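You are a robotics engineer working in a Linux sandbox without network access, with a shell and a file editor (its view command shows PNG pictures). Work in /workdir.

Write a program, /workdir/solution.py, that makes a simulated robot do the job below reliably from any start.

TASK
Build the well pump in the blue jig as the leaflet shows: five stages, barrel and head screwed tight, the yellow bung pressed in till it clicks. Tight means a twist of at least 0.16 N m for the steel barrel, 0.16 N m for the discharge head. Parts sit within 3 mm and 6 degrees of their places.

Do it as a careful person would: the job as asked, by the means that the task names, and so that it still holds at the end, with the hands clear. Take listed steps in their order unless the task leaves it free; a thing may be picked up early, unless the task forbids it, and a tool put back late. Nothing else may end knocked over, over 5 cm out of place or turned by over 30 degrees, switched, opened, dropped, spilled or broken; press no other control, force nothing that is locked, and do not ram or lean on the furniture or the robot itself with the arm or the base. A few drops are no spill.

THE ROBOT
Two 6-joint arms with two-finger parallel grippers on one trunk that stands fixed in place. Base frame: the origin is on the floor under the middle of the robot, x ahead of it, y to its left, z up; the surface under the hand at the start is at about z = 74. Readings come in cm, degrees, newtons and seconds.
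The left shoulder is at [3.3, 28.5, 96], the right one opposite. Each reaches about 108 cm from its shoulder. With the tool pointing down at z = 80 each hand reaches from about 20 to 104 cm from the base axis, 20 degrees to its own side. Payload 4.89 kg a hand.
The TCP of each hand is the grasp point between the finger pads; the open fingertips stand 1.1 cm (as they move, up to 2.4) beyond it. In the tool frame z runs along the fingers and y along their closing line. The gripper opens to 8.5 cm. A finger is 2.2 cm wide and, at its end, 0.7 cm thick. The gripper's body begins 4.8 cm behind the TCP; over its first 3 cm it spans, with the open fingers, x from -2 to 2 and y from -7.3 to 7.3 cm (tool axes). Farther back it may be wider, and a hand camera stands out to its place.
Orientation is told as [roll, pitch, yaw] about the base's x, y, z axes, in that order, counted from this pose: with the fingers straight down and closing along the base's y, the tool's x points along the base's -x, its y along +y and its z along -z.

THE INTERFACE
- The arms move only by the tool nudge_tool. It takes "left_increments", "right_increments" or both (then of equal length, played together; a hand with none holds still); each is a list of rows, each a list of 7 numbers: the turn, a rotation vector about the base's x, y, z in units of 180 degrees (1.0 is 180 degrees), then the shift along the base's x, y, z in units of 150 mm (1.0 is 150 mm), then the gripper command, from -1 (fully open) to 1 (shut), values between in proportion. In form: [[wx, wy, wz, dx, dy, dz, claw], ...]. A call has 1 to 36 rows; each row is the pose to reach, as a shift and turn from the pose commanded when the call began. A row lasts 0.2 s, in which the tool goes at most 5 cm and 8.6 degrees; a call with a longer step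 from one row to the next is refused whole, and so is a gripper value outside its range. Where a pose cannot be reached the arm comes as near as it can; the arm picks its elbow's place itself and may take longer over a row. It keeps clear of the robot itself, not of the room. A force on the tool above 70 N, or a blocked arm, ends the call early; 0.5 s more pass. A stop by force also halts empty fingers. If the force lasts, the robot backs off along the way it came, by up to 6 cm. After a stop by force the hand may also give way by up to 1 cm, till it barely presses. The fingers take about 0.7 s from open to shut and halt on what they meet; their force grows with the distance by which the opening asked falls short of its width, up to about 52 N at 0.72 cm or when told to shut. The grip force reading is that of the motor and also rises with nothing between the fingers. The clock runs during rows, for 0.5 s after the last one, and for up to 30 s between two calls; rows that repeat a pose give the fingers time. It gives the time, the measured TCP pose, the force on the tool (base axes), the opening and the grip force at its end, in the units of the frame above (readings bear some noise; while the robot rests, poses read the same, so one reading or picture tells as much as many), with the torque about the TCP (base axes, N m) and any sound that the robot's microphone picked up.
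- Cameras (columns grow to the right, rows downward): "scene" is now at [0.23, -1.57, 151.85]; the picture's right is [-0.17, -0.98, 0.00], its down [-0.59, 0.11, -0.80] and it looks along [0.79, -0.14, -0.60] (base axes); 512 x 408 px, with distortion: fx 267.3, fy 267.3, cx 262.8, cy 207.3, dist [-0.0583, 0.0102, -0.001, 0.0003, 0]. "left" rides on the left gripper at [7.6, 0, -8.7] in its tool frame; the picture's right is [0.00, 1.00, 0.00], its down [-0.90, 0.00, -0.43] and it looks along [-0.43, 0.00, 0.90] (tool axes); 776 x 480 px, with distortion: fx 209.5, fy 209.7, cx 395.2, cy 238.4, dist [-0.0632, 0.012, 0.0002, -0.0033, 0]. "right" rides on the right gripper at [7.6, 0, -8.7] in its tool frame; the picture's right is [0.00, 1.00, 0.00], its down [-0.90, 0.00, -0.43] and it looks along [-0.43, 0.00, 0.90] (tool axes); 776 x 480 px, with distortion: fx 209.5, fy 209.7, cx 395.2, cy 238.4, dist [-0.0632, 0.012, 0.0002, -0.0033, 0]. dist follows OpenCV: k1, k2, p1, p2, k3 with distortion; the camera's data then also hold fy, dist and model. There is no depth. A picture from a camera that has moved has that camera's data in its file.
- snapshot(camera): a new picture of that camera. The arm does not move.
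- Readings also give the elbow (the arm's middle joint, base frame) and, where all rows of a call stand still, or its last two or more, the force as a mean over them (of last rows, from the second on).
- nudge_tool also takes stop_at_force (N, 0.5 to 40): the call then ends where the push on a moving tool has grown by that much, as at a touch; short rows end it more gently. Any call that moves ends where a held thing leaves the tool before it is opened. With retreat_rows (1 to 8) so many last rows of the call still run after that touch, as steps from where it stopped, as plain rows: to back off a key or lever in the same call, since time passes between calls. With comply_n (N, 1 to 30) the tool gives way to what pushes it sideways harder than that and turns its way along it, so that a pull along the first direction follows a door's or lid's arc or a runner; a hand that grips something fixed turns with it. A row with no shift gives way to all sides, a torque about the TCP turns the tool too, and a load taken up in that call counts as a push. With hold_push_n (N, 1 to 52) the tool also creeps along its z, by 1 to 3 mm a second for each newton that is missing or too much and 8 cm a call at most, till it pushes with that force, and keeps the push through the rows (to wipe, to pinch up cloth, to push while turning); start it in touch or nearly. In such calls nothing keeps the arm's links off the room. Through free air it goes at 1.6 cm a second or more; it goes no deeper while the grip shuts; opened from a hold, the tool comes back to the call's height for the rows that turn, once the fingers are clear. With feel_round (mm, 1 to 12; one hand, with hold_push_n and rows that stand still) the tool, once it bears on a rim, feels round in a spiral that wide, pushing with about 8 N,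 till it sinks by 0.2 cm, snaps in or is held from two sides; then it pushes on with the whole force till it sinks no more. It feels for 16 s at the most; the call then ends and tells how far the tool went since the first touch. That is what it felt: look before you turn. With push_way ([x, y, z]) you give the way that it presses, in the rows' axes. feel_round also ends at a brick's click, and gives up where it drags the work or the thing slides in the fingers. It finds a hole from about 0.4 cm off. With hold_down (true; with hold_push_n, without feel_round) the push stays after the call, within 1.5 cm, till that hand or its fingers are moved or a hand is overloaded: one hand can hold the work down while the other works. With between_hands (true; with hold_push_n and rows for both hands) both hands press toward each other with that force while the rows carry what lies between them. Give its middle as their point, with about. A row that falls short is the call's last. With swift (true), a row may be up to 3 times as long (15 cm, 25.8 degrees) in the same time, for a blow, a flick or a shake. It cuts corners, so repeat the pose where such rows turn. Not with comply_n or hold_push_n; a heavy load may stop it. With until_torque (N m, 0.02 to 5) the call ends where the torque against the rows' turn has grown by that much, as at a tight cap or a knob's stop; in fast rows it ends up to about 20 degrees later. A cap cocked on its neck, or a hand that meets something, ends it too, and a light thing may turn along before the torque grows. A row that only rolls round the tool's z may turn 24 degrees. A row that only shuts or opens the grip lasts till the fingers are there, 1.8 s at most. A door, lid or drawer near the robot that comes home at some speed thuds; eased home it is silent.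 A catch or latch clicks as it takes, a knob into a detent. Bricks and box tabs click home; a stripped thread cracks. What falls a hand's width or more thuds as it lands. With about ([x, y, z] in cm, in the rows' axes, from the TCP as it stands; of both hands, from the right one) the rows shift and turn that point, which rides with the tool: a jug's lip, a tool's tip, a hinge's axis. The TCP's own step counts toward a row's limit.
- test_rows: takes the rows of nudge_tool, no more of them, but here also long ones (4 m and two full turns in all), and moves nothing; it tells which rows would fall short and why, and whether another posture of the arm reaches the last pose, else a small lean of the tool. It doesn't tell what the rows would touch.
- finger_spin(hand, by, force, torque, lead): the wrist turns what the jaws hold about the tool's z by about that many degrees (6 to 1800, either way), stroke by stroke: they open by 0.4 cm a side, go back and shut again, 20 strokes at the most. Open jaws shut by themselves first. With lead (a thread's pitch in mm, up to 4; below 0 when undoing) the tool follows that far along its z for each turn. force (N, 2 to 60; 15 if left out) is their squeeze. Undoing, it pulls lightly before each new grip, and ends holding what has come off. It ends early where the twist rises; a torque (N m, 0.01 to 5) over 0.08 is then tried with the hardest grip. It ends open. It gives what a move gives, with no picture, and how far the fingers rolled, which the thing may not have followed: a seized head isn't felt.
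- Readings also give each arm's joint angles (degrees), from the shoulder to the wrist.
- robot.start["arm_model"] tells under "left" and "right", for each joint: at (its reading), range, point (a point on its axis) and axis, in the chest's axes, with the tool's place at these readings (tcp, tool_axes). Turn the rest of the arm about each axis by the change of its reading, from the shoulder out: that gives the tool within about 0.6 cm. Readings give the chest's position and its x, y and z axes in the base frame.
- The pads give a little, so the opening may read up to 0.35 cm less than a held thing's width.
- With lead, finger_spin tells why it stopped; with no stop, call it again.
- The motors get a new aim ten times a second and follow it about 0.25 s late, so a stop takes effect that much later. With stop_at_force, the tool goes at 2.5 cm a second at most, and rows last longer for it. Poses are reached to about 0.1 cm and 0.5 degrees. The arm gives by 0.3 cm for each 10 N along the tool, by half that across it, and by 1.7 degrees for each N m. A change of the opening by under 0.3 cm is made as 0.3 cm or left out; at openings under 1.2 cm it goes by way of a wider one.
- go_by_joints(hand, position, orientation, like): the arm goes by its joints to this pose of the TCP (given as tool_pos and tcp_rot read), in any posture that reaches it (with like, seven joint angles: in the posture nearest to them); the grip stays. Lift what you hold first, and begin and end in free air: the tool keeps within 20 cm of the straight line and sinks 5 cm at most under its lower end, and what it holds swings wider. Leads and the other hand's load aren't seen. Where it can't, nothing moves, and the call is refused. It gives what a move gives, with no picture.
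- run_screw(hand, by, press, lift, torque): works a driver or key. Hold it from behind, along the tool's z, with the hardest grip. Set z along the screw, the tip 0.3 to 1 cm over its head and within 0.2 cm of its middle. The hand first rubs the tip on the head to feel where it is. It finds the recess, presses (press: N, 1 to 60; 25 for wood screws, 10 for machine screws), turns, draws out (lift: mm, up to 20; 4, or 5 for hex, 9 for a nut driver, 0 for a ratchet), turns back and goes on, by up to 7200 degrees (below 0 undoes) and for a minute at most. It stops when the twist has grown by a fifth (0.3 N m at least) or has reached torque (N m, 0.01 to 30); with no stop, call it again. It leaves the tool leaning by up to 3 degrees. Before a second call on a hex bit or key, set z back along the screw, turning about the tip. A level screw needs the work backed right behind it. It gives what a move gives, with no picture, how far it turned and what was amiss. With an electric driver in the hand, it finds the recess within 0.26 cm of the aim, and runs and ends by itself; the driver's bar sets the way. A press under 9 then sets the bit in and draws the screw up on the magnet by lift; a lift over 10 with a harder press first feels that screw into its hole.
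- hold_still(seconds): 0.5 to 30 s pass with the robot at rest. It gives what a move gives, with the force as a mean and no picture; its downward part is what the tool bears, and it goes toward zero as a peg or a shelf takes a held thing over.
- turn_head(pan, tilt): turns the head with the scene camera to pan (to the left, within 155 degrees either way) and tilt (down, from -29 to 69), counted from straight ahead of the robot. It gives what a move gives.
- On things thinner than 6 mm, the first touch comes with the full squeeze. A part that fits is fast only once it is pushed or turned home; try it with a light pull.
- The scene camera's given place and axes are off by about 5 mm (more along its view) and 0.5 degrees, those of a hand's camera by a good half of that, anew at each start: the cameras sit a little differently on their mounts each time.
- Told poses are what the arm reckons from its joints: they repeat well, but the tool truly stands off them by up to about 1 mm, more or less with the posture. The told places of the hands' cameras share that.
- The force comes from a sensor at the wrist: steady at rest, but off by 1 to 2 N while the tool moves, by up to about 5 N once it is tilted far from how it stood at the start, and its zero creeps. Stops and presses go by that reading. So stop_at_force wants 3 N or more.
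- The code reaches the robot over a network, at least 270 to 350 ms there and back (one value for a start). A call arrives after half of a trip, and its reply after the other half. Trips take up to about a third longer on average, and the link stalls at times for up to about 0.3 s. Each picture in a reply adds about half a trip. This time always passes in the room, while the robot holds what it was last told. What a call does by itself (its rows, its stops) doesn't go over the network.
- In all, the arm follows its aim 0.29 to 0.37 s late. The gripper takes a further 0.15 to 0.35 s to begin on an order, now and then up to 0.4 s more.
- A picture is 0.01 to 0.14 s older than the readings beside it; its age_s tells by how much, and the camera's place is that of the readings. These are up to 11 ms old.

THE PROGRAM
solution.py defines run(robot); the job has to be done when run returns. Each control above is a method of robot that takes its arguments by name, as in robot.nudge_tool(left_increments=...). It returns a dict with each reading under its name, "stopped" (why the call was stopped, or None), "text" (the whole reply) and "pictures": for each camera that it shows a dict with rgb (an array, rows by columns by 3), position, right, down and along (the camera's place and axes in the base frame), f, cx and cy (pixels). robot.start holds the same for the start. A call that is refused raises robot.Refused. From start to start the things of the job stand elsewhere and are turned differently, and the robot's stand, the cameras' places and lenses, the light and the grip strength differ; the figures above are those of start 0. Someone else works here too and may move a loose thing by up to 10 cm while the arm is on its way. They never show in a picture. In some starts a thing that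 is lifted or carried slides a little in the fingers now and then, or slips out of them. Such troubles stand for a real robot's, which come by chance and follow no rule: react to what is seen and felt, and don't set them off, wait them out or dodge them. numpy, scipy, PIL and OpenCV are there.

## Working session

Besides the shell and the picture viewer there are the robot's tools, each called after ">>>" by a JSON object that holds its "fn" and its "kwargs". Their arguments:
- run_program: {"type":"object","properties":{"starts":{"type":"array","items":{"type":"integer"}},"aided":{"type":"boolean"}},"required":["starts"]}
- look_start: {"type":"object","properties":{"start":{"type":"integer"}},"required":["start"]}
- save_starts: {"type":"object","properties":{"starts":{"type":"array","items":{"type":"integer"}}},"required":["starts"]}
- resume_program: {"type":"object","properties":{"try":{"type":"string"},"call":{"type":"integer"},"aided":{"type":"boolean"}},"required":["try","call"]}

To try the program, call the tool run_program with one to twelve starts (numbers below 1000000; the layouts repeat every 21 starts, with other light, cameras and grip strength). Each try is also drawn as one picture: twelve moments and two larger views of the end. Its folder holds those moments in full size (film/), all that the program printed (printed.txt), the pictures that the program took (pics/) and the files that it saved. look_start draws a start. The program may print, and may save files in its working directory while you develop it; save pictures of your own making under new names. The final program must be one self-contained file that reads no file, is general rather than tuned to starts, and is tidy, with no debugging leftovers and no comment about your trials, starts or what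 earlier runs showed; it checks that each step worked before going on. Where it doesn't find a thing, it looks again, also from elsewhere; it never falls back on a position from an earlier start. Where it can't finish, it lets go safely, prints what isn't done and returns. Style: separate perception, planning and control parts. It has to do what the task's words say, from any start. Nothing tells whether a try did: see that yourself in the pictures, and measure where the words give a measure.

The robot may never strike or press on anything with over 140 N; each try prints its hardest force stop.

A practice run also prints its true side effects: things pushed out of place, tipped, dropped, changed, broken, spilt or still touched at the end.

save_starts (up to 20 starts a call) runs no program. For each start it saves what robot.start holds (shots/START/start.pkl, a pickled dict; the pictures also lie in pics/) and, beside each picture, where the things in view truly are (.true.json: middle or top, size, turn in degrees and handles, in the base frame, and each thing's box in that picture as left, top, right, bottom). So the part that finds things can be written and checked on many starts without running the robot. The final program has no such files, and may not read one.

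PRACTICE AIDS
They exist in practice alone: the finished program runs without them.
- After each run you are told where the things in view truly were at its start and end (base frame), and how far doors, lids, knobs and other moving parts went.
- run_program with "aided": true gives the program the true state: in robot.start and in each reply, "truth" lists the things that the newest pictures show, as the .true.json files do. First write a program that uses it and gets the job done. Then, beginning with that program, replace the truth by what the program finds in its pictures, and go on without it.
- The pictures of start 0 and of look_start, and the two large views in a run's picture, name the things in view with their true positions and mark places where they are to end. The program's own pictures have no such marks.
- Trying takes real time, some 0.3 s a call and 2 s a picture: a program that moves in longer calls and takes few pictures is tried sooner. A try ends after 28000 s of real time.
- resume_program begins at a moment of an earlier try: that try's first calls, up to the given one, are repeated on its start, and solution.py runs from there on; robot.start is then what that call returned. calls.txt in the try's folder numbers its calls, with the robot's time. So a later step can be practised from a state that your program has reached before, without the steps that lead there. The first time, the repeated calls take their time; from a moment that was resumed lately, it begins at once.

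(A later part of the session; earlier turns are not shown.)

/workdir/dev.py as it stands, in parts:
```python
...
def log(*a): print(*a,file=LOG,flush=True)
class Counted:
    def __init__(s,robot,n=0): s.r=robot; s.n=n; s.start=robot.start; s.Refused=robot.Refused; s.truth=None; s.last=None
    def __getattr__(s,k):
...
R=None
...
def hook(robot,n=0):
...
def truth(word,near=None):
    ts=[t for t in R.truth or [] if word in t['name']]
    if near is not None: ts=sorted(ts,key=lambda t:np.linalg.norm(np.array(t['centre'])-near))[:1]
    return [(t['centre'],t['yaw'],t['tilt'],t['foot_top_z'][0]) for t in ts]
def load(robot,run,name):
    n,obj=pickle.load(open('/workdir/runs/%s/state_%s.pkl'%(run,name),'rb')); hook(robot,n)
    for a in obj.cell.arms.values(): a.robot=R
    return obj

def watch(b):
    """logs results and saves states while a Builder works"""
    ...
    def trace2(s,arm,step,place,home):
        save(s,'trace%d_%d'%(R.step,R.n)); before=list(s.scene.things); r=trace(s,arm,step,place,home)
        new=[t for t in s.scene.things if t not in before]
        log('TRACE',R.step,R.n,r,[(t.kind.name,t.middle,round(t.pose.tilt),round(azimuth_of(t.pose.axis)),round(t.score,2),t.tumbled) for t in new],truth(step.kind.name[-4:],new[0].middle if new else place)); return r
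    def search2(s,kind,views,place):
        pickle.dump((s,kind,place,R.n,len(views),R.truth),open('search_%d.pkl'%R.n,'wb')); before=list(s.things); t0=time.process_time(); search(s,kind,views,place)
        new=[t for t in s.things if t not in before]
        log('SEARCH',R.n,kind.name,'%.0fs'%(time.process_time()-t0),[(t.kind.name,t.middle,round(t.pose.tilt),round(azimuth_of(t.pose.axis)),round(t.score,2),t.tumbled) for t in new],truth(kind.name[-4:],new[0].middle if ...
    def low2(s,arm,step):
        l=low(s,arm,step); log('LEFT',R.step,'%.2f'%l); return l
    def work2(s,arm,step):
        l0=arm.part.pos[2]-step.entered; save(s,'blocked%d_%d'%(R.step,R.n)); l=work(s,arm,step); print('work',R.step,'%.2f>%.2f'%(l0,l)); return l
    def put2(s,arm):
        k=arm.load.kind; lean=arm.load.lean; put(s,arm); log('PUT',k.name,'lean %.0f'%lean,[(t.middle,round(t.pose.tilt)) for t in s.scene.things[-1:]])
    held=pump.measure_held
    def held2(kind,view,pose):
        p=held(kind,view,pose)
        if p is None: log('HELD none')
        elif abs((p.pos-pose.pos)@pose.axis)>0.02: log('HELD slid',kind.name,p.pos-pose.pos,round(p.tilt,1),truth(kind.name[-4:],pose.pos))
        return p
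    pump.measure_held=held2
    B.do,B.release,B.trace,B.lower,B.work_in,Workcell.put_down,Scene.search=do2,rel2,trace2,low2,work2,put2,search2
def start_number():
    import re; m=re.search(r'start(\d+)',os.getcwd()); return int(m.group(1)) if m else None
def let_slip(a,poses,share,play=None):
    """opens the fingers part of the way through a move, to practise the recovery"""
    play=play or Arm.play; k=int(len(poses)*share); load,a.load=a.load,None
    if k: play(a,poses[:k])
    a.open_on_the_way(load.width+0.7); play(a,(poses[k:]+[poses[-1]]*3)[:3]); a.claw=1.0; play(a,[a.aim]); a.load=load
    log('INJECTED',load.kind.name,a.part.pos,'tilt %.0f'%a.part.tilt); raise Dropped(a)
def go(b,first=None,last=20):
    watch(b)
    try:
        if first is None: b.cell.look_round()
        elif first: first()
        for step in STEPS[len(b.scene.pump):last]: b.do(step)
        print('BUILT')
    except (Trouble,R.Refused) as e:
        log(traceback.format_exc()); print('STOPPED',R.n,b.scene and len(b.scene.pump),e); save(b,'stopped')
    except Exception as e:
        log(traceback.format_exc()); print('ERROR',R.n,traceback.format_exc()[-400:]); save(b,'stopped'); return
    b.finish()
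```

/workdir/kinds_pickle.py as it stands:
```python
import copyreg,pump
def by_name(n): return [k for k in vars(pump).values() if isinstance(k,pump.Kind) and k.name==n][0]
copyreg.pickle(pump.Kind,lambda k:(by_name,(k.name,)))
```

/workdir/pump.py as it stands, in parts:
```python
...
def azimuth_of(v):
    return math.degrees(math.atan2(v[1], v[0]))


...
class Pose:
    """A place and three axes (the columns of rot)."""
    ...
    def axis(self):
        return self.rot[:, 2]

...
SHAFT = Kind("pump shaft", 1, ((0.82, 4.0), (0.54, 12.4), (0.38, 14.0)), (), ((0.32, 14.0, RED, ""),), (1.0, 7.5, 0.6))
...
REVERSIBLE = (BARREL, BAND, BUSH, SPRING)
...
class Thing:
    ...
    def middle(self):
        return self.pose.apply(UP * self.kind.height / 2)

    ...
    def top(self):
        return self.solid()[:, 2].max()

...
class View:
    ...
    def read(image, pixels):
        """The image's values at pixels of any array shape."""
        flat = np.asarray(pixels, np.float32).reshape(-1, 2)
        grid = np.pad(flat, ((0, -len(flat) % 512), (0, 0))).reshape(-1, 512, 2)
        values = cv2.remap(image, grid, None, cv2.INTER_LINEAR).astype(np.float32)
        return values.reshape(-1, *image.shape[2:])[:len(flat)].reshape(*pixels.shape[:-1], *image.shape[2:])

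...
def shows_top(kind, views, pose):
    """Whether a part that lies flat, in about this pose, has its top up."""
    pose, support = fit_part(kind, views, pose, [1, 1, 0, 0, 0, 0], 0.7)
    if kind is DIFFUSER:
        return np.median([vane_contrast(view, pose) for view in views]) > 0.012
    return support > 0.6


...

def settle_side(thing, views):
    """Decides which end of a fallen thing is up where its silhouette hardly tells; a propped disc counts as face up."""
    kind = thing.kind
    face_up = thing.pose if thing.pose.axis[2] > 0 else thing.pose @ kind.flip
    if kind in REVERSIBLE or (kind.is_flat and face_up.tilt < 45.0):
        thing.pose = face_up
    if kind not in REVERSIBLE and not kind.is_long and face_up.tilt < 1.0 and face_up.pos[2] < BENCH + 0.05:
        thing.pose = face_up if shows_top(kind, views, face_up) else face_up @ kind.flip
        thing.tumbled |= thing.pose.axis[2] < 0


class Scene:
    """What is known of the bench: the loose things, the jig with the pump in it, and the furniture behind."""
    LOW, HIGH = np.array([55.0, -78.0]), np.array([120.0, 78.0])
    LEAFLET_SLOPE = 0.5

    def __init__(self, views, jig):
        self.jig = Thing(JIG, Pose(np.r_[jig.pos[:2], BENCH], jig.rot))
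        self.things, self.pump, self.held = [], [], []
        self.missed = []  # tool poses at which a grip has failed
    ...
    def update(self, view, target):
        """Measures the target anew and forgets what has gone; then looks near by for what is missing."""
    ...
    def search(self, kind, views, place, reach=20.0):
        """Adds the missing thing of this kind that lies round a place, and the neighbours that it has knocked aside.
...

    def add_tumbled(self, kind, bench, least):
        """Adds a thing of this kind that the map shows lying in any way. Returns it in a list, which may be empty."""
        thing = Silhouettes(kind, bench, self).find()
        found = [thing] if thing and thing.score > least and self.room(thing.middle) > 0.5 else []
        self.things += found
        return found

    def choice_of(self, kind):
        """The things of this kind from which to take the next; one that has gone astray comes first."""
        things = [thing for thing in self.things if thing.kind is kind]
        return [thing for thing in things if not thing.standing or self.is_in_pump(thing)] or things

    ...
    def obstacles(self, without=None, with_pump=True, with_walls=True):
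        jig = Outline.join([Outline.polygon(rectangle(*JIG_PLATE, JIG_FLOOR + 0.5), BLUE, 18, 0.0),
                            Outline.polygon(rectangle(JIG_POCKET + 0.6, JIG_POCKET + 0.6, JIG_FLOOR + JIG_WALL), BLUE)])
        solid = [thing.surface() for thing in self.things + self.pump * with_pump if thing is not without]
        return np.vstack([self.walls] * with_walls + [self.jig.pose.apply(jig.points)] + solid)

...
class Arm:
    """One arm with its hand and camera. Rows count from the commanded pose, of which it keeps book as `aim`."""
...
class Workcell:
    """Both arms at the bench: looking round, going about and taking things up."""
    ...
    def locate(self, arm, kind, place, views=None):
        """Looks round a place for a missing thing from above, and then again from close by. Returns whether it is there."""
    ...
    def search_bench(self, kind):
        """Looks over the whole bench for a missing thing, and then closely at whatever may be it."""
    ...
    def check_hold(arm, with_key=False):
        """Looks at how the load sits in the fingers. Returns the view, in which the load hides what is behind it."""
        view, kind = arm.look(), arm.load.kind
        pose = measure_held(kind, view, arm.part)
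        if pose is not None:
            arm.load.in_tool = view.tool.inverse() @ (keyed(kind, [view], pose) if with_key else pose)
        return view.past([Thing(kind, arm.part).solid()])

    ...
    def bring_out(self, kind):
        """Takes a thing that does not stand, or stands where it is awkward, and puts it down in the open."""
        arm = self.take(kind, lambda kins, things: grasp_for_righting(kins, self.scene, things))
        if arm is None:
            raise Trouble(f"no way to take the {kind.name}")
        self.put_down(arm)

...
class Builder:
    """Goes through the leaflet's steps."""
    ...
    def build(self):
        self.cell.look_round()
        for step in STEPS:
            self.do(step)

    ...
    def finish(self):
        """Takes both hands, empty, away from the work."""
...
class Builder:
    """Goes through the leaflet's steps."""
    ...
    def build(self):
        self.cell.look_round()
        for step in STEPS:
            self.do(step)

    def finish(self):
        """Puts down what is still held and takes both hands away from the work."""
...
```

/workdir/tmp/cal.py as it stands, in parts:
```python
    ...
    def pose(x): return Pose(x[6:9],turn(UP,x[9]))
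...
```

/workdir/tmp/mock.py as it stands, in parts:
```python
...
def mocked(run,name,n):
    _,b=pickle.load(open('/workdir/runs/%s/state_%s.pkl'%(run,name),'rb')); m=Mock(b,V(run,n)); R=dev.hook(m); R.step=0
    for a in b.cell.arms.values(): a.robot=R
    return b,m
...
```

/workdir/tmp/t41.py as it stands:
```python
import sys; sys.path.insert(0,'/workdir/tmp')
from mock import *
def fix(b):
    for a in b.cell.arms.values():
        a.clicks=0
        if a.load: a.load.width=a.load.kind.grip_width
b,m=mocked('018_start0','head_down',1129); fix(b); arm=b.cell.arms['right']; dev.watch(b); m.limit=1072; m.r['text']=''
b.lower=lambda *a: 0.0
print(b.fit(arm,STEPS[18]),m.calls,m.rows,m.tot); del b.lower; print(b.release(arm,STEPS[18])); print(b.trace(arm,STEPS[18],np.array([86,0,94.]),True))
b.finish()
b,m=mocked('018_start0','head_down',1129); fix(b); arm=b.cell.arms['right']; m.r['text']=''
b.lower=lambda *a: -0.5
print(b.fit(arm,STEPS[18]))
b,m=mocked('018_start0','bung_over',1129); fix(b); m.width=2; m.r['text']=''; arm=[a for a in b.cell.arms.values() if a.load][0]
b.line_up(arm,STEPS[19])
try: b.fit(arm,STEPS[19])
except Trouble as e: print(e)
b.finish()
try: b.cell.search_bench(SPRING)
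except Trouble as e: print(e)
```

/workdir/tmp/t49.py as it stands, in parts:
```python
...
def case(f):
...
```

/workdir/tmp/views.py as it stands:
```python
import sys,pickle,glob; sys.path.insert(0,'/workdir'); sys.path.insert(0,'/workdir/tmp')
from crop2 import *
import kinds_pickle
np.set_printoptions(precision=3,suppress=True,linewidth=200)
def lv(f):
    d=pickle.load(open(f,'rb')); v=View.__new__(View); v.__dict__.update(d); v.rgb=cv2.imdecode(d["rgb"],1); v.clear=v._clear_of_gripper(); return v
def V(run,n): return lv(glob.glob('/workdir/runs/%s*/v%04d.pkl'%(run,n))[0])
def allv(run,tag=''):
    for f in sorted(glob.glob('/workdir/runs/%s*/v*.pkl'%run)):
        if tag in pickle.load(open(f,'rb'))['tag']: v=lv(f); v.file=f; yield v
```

```bash
cd /workdir; python3 - <<'P'
p='src/c4_scene.py'; s=open(p).read()
a=s.index("def settle_side("); b=s.index("class Scene:")
s=s[:a]+s[b:]
s=s.replace("            settle_side(thing, views)\n","            self.settle_side(thing, views)\n")
s=s.replace('''    def add_tumbled(self''','''    def settle_side(self, thing, views):
        """Decides which end of a fallen thing is up, which its silhouette hardly tells.

        A disc that may be propped on a neighbour counts as face up till it has been brought into the open.
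        """
        kind = thing.kind
        face_up = thing.pose if thing.pose.axis[2] > 0 else thing.pose @ kind.flip
        if kind in REVERSIBLE or (kind.is_flat and face_up.tilt < 45.0):
            thing.pose = face_up
        if kind not in REVERSIBLE and not kind.is_long and face_up.tilt < 1.0:
            if shows_top(kind, views, face_up):
                thing.pose = face_up
            else:
                thing.tumbled = True
                nearest = np.linalg.norm((self.obstacles(without=thing) - thing.middle)[:, :2], axis=1).min()
                thing.pose = face_up @ kind.flip if nearest > kind.radius + 0.3 else thing.pose

    def add_tumbled(self''')
open(p,'w').write(s)

p='dev.py'; s=open(p).read()
a=s.index("    def search2("); b=s.index("    def low2(")
s=s[:a]+'''    def search2(s,kind,views,place,reach=20.0):
        pickle.dump((s,kind,place,R.n,len(views),R.truth),open('search_%d.pkl'%R.n,'wb')); before=list(s.things); t0=time.process_time(); r=search(s,kind,views,place,reach)
        new=[t for t in s.things if t not in before]
        log('SEARCH',R.n,kind.name,'r%d %.0fs'%(reach,time.process_time()-t0),[(t.kind.name,t.middle.round(1).tolist(),round(t.pose.tilt),round(azimuth_of(t.pose.axis)),round(float(t.score),2),'T' if t.tumbled else 'S') for t in new],'gone',[t.kind.name for t in before if t not in s.things],truth(kind.name[-4:],r.middle if r else place)); return r
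'''+s[b:]
s=s.replace("log('TRACE',R.step,R.n,r,[(t.kind.name,t.middle,round(t.pose.tilt),round(azimuth_of(t.pose.axis)),round(t.score,2),t.tumbled) for t in new],truth(step.kind.name[-4:],new[0].middle if new else place)); return r","log('TRACE',R.step,R.n,r); return r")
s=s.replace("    held=pump.measure_held\n","    G=Workcell.check_hold.__globals__; held=G['measure_held']\n").replace("    pump.measure_held=held2\n","    G['measure_held']=held2\n")
s=s.replace("def go(b,",'''def inject(plan):
    """plan: {step: (which move after the grip, share)}"""
    follow,count=Arm.follow,Workcell.count_as_held; st={'k':0}
    def count2(s,arm,load): st['k']=0; count(s,arm,load)
    def follow2(a,poses):
        if a.load and R.step in plan:
            st['k']+=1
            if st['k']>plan[R.step][0]: let_slip(a,poses,plan.pop(R.step)[1])
        follow(a,poses)
    Arm.follow,Workcell.count_as_held=follow2,count2
def go(b,''')
s=s.replace("s.truth=None; s.last=None","s.truth=None; s.last=None; s.step=-1")
open(p,'w').write(s)
P
cat > mkdev.sh <<'P'
#!/bin/sh
# solution.py = the program with the development hooks and the run() given on stdin, in one file
cd /workdir; ./build.sh
{ cat pump.py; cat <<'Q'

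import sys,types,copyreg
pump=types.ModuleType('pump'); pump.__dict__.update(globals()); sys.modules['pump']=pump
for _v in list(globals().values()):
    if isinstance(_v,type) and _v.__module__==Pose.__module__ and _v is not Pose: _v.__module__='pump'
Pose.__module__='pump'
def by_name(n): return [k for k in vars(pump).values() if isinstance(k,Kind) and k.name==n][0]
by_name.__module__='kinds_pickle'; sys.modules['kinds_pickle']=types.ModuleType('kinds_pickle'); sys.modules['kinds_pickle'].by_name=by_name
copyreg.pickle(Kind,lambda k:(by_name,(k.name,)))
Q
grep -v "^import pump,kinds_pickle\|^from pump import\|^sys.path.insert" dev.py; cat; } > solution.py
P
chmod +x mkdev.sh; ./mkdev.sh <<'P'
def run(robot):
    b=Builder(hook(robot)); n=start_number() or 0; rng=np.random.default_rng(n)
    steps={63:[],64:[],65:[18,19],66:[17,19],67:[0,3,4,13,15,18],68:[1,5,6,14,16,17],69:[2,3,8,14,15,19],70:[0,1,7,10,13,16,18],71:[2,4,9,14,16,17],72:[0,2,6,11,13,15]}.get(n,[])
    inject({k:(int(rng.choice([0,1,1,1,1,1,2])) if k!=17 else 1,rng.uniform(0.2,0.95)) for k in steps})
    go(b)
P
mkdir -p /tmp/tt; cd /tmp/tt; python3 - <<'P'
import sys,pickle,importlib.util
spec=importlib.util.spec_from_file_location('sol','/workdir/solution.py'); m=importlib.util.module_from_spec(spec); sys.modules['sol']=m; spec.loader.exec_module(m)
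n,b=pickle.load(open('/workdir/runs/020_start44/state_b0.pkl','rb')); pickle.dump(b,open('x.pkl','wb')); print(type(b) is m.Builder)
P
cd /workdir; python3 -c "
import pickle,kinds_pickle; print(pickle.load(open('/tmp/tt/x.pkl','rb')))"; python3 -m pyflakes pump.py; python3 tmp/t41.py | tail -5; df -h /workdir | tail -1
```

```text
True
<pump.Builder object at 0x7f0c4dadae40>
The discharge head is tightened with 0.56 N m after 3.00 turns.
True 58 414 1078.599999999999
unseen 0 65
False
/dev/vda        252G  7.0G   75G   9% /
python3.13: No module named pyflakes
Traceback (most recent call last):
  File "/workdir/tmp/t41.py", line 9, in <module>
    print(b.fit(arm,STEPS[18]),m.calls,m.rows,m.tot); del b.lower; print(b.release(arm,STEPS[18])); print(b.trace(arm,STEPS[18],np.array([86,0,94.]),True))
                                                                                                          ~~~~~~~^^^^^^^^^^^^^^^^^^^^^^^^^^^^^^^^^^^^^^^^^
  File "/workdir/dev.py", line 64, in trace2
    save(s,'trace%d_%d'%(R.step,R.n)); before=list(s.scene.things); r=trace(s,arm,step,place,home)
                                                                      ~~~~~^^^^^^^^^^^^^^^^^^^^^^^
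  File "/workdir/pump.py", line 2381, in trace
    self.cell.locate(arm, kind, place, views)
    ~~~~~~~~~~~~~~~~^^^^^^^^^^^^^^^^^^^^^^^^^
  File "/workdir/pump.py", line 1759, in locate
    thing = self.scene.search(kind, views or self.overlook(arm, place), place)
  File "/workdir/dev.py", line 68, in search2
    pickle.dump((s,kind,place,R.n,len(views),R.truth),open('search_%d.pkl'%R.n,'wb')); before=list(s.things); t0=time.process_time(); r=search(s,kind,views,place,reach)
                                                                                                                                        ~~~~~~^^^^^^^^^^^^^^^^^^^^^^^^^^
  File "/workdir/pump.py", line 1087, in search
    found += self.add_tumbled(kind, bench, 0.3)
             ~~~~~~~~~~~~~~~~^^^^^^^^^^^^^^^^^^
  File "/workdir/pump.py", line 1114, in add_tumbled
    thing = Silhouettes(kind, bench, self).find()
            ~~~~~~~~~~~^^^^^^^^^^^^^^^^^^^
  File "/workdir/pump.py", line 838, in __init__
    self.evidence = [self._evidence(view, scene) for view in self.views]
                     ~~~~~~~~~~~~~~^^^^^^^^^^^^^
  File "/workdir/pump.py", line 854, in _evidence
    return (np.minimum(own, 1 - ground) - against * ground * beside(known)) * scene.mat_in(view)
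                                                                              ~~~~~~~~~~~~^^^^^^
  File "/workdir/pump.py", line 1012, in mat_in
    mask = cv2.fillPoly(np.zeros(view.clear.shape, np.uint8), [view.project(self.mat).round().astype(np.int32)], 1)
                                                                            ^^^^^^^^
AttributeError: 'Scene' object has no attribute 'mat'
```

```bash
cd /workdir; cat >> tmp/views.py <<'P'
def _old(s,k):
    if k=='missed': s.missed=[]; return s.missed
    if k=='mat':
        rims=cv2.findContours((s.room_map>0.8).astype(np.uint8),cv2.RETR_EXTERNAL,cv2.CHAIN_APPROX_NONE)[0]
        c=max(rims,key=cv2.contourArea)[:,0,::-1]; s.mat=np.c_[c*0.3+s.LOW,np.full(len(c),74.)]; return s.mat
    raise AttributeError(k)
Scene.__getattr__=_old
P
cat > tmp/lint.py <<'P'
import sys,symtable,builtins,ast,re
f=sys.argv[1]; src=open(f).read(); top=symtable.symtable(src,f,'exec'); G={s.get_name() for s in top.get_symbols() if s.is_assigned() or s.is_imported() or s.is_namespace()}
used=set()
def walk(t):
    for s in t.get_symbols():
        if s.is_global() and s.is_referenced():
            used.add(s.get_name())
            if s.get_name() not in G and not hasattr(builtins,s.get_name()): print('undefined',s.get_name(),t.get_name())
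        if t.get_type()=='function' and s.is_local() and not s.is_referenced() and not s.get_name().startswith(('_','.')) and s.get_name()!='self' and not any(c for c in t.get_children()): print('unused local',s.get_name(),t.get_name())
    for c in t.get_children(): walk(c)
walk(top); print('unused',[g for g in G-used if len(re.findall(r'\b%s\b'%g,src))<2])
tree=ast.parse(src); attrs={n.attr for n in ast.walk(tree) if isinstance(n,ast.Attribute)}
for c in tree.body:
    if isinstance(c,ast.ClassDef): 
        for m in c.body:
            if isinstance(m,ast.FunctionDef) and m.name not in attrs and not m.name.startswith('__'): print('unused method',c.name,m.name)
print('long lines',sum(len(l)>130 for l in src.split('\n')),'lines',src.count('\n'))
P
python3 tmp/lint.py pump.py; cat > tmp/t52.py <<'P'
import sys; sys.path.insert(0,'/workdir/tmp')
from mock import *
import time
# a whole recovery on recorded pictures: the snapshot is the recorded one, whatever the pose
b,m=mocked('020_start45','b0',368); dev.watch(b); cell=b.cell; arm=cell.arms['left']
from t49 import case
os.chdir('/workdir'); s,kind,place,views,mine,wrong=case('runs/020_start45/search_368.pkl'); os.chdir('/tmp')
cell.scene=s; import itertools; it=itertools.cycle(views); look=Arm.look; Arm.look=lambda a: next(it)
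t=time.time(); print(cell.locate(arm,kind,place),m.calls,m.rows,time.time()-t)
m.width=1.0; cell.bring_out(SHAFT); print(m.calls,[ (t.middle,t.pose.tilt,t.tumbled) for t in s.choice_of(SHAFT)])
s.things=[t for t in s.things if t.kind is not SHAFT]; t=time.time(); cell.search_bench(SHAFT); print(m.calls,time.time()-t); b.finish()
P
python3 tmp/t52.py; grep -v LOOK /tmp/log.txt | cut -c1-170 | head -60; python3 tmp/t41.py | tail -3
```

```text
unused local half_width slab
unused local section slab
unused local bulk rests
undefined self top
unused local name genexpr
unused local ring candidates
unused local at residuals
unused local at residuals
unused local cells layer
unused local foot _walls
unused local slope _walls
unused local place review
unused local kind choice_of
unused local without obstacles
unused local near at
unused local pose column
unused local robot __init__
unused []
long lines 0 lines 2437
True 11 50 3.7571592330932617
1 t132 l overlook/travel/go n1 tcp [ 52.  50. 104.] az 0 off [0. 0. 0.] F [ 0.  -0.1 -0.1] T [0. 0. 0.] gap 8.5 0.0 
2 t132 l look_from/travel/go n19 tcp [77.16 14.03 95.22] az -43 off [ 0. -0.  0.] F [ 0.  -0.1 -0.1] T [0. 0. 0.] gap 8.5 0.0 
3 t132 l look_from/travel/go n5 tcp [80.83 16.09 95.22] az -78 off [ 0. -0.  0.] F [ 0.  -0.1 -0.1] T [0. 0. 0.] gap 8.5 0.0 
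4 t132 l look_from/travel/go n5 tcp [85.02 15.67 95.22] az -113 off [ 0. -0.  0.] F [ 0.  -0.1 -0.1] T [0. 0. 0.] gap 8.5 0.0 
SEARCH 4 pump shaft r20 2s [('pump shaft', [76.7, 11.5, 74.7], 92, -166, 0.53, 'T')] gone [] [([94.5, 25.0, 81.4], -90.0, 0, 74.4)]
5 t132 l look_from/travel/go n3 tcp [82.92 19.29 84.32] az -128 off [ 0. -0.  0.] F [ 0.  -0.1 -0.1] T [0. 0. 0.] gap 8.5 0.0 
6 t132 l look_from/travel/go n1 tcp [82.92 19.29 86.  ] az -128 off [ 0. -0.  0.] F [ 0.  -0.1 -0.1] T [0. 0. 0.] gap 8.5 0.0 
7 t132 l look_from/travel/go n8 tcp [71.55 24.47 86.  ] az -68 off [ 0. -0.  0.] F [ 0.  -0.1 -0.1] T [0. 0. 0.] gap 8.5 0.0 
8 t132 l look_from/travel/go n2 tcp [71.55 24.47 80.32] az -68 off [ 0. -0.  0.] F [ 0.  -0.1 -0.1] T [0. 0. 0.] gap 8.5 0.0 
9 t132 l look_from/travel/go n1 tcp [71.55 24.47 83.  ] az -68 off [ 0. -0.  0.] F [ 0.  -0.1 -0.1] T [0. 0. 0.] gap 8.5 0.0 
10 t132 l look_from/travel/go n4 tcp [65.89 20.33 83.  ] az -39 off [ 0. -0.  0.] F [ 0.  -0.1 -0.1] T [0. 0. 0.] gap 8.5 0.0 
11 t132 l look_from/travel/go n1 tcp [65.89 20.33 80.32] az -39 off [ 0. -0.  0.] F [ 0.  -0.1 -0.1] T [0. 0. 0.] gap 8.5 0.0 
SEARCH 11 pump shaft r9 1s [('pump shaft', [76.7, 11.5, 74.7], 92, -167, 0.53, 'T')] gone [] [([94.5, 25.0, 81.4], -90.0, 0, 74.4)]
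False
the yellow bung did not click
the valve spring was not foundTraceback (most recent call last):
  File "/workdir/tmp/t52.py", line 10, in <module>
    m.width=1.0; cell.bring_out(SHAFT); print(m.calls,[ (t.middle,t.pose.tilt,t.tumbled) for t in s.choice_of(SHAFT)])
                 ~~~~~~~~~~~~~~^^^^^^^
  File "/workdir/pump.py", line 1916, in bring_out
    raise Trouble(f"no way to take the {kind.name}")
pump.Trouble: no way to take the pump shaft
```

```bash
cd /workdir; ls; wc -l src/*; cat tmp/t52.py; cat build.sh mkdev.sh
```

```text
__pycache__
build.sh
data
dev.py
geo.py
kin.py
kinds_pickle.py
mkdev.sh
pics
pump.py
runs
shots
solution.py
src
start0
tmp
   135 src/a_base.py
   251 src/b_shapes.py
   156 src/c1_view.py
   100 src/c2_detect.py
   164 src/c3_fit.py
   133 src/c3b_shadow.py
   187 src/c4_scene.py
    92 src/d_kin.py
   333 src/e_plan.py
   101 src/f_arm.py
   257 src/g_cell.py
   506 src/h_build.py
  2415 total
import sys; sys.path.insert(0,'/workdir/tmp')
from mock import *
import time
# a whole recovery on recorded pictures: the snapshot is the recorded one, whatever the pose
b,m=mocked('020_start45','b0',368); dev.watch(b); cell=b.cell; arm=cell.arms['left']
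from t49 import case
os.chdir('/workdir'); s,kind,place,views,mine,wrong=case('runs/020_start45/search_368.pkl'); os.chdir('/tmp')
cell.scene=s; import itertools; it=itertools.cycle(views); look=Arm.look; Arm.look=lambda a: next(it)
t=time.time(); print(cell.locate(arm,kind,place),m.calls,m.rows,time.time()-t)
m.width=1.0; cell.bring_out(SHAFT); print(m.calls,[ (t.middle,t.pose.tilt,t.tumbled) for t in s.choice_of(SHAFT)])
s.things=[t for t in s.things if t.kind is not SHAFT]; t=time.time(); cell.search_bench(SHAFT); print(m.calls,time.time()-t); b.finish()
#!/bin/sh
# joins the parts into pump.py
cd /workdir; python3 - <<'P'
import glob
parts=[open(f).read().strip('\n') for f in sorted(glob.glob('src/*.py'))]
open('pump.py','w').write('\n\n\n'.join(parts)+'\n')
P
#!/bin/sh
# solution.py = the program with the development hooks and the run() given on stdin, in one file
cd /workdir; ./build.sh
{ cat pump.py; cat <<'Q'

import sys,types,copyreg
pump=types.ModuleType('pump'); pump.__dict__.update(globals()); sys.modules['pump']=pump
for _v in list(globals().values()):
    if isinstance(_v,type) and _v.__module__==Pose.__module__ and _v is not Pose: _v.__module__='pump'
Pose.__module__='pump'
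def by_name(n): return [k for k in vars(pump).values() if isinstance(k,Kind) and k.name==n][0]
by_name.__module__='kinds_pickle'; sys.modules['kinds_pickle']=types.ModuleType('kinds_pickle'); sys.modules['kinds_pickle'].by_name=by_name
copyreg.pickle(Kind,lambda k:(by_name,(k.name,)))
Q
grep -v "^import pump,kinds_pickle\|^from pump import\|^sys.path.insert" dev.py; cat; } > solution.py
```

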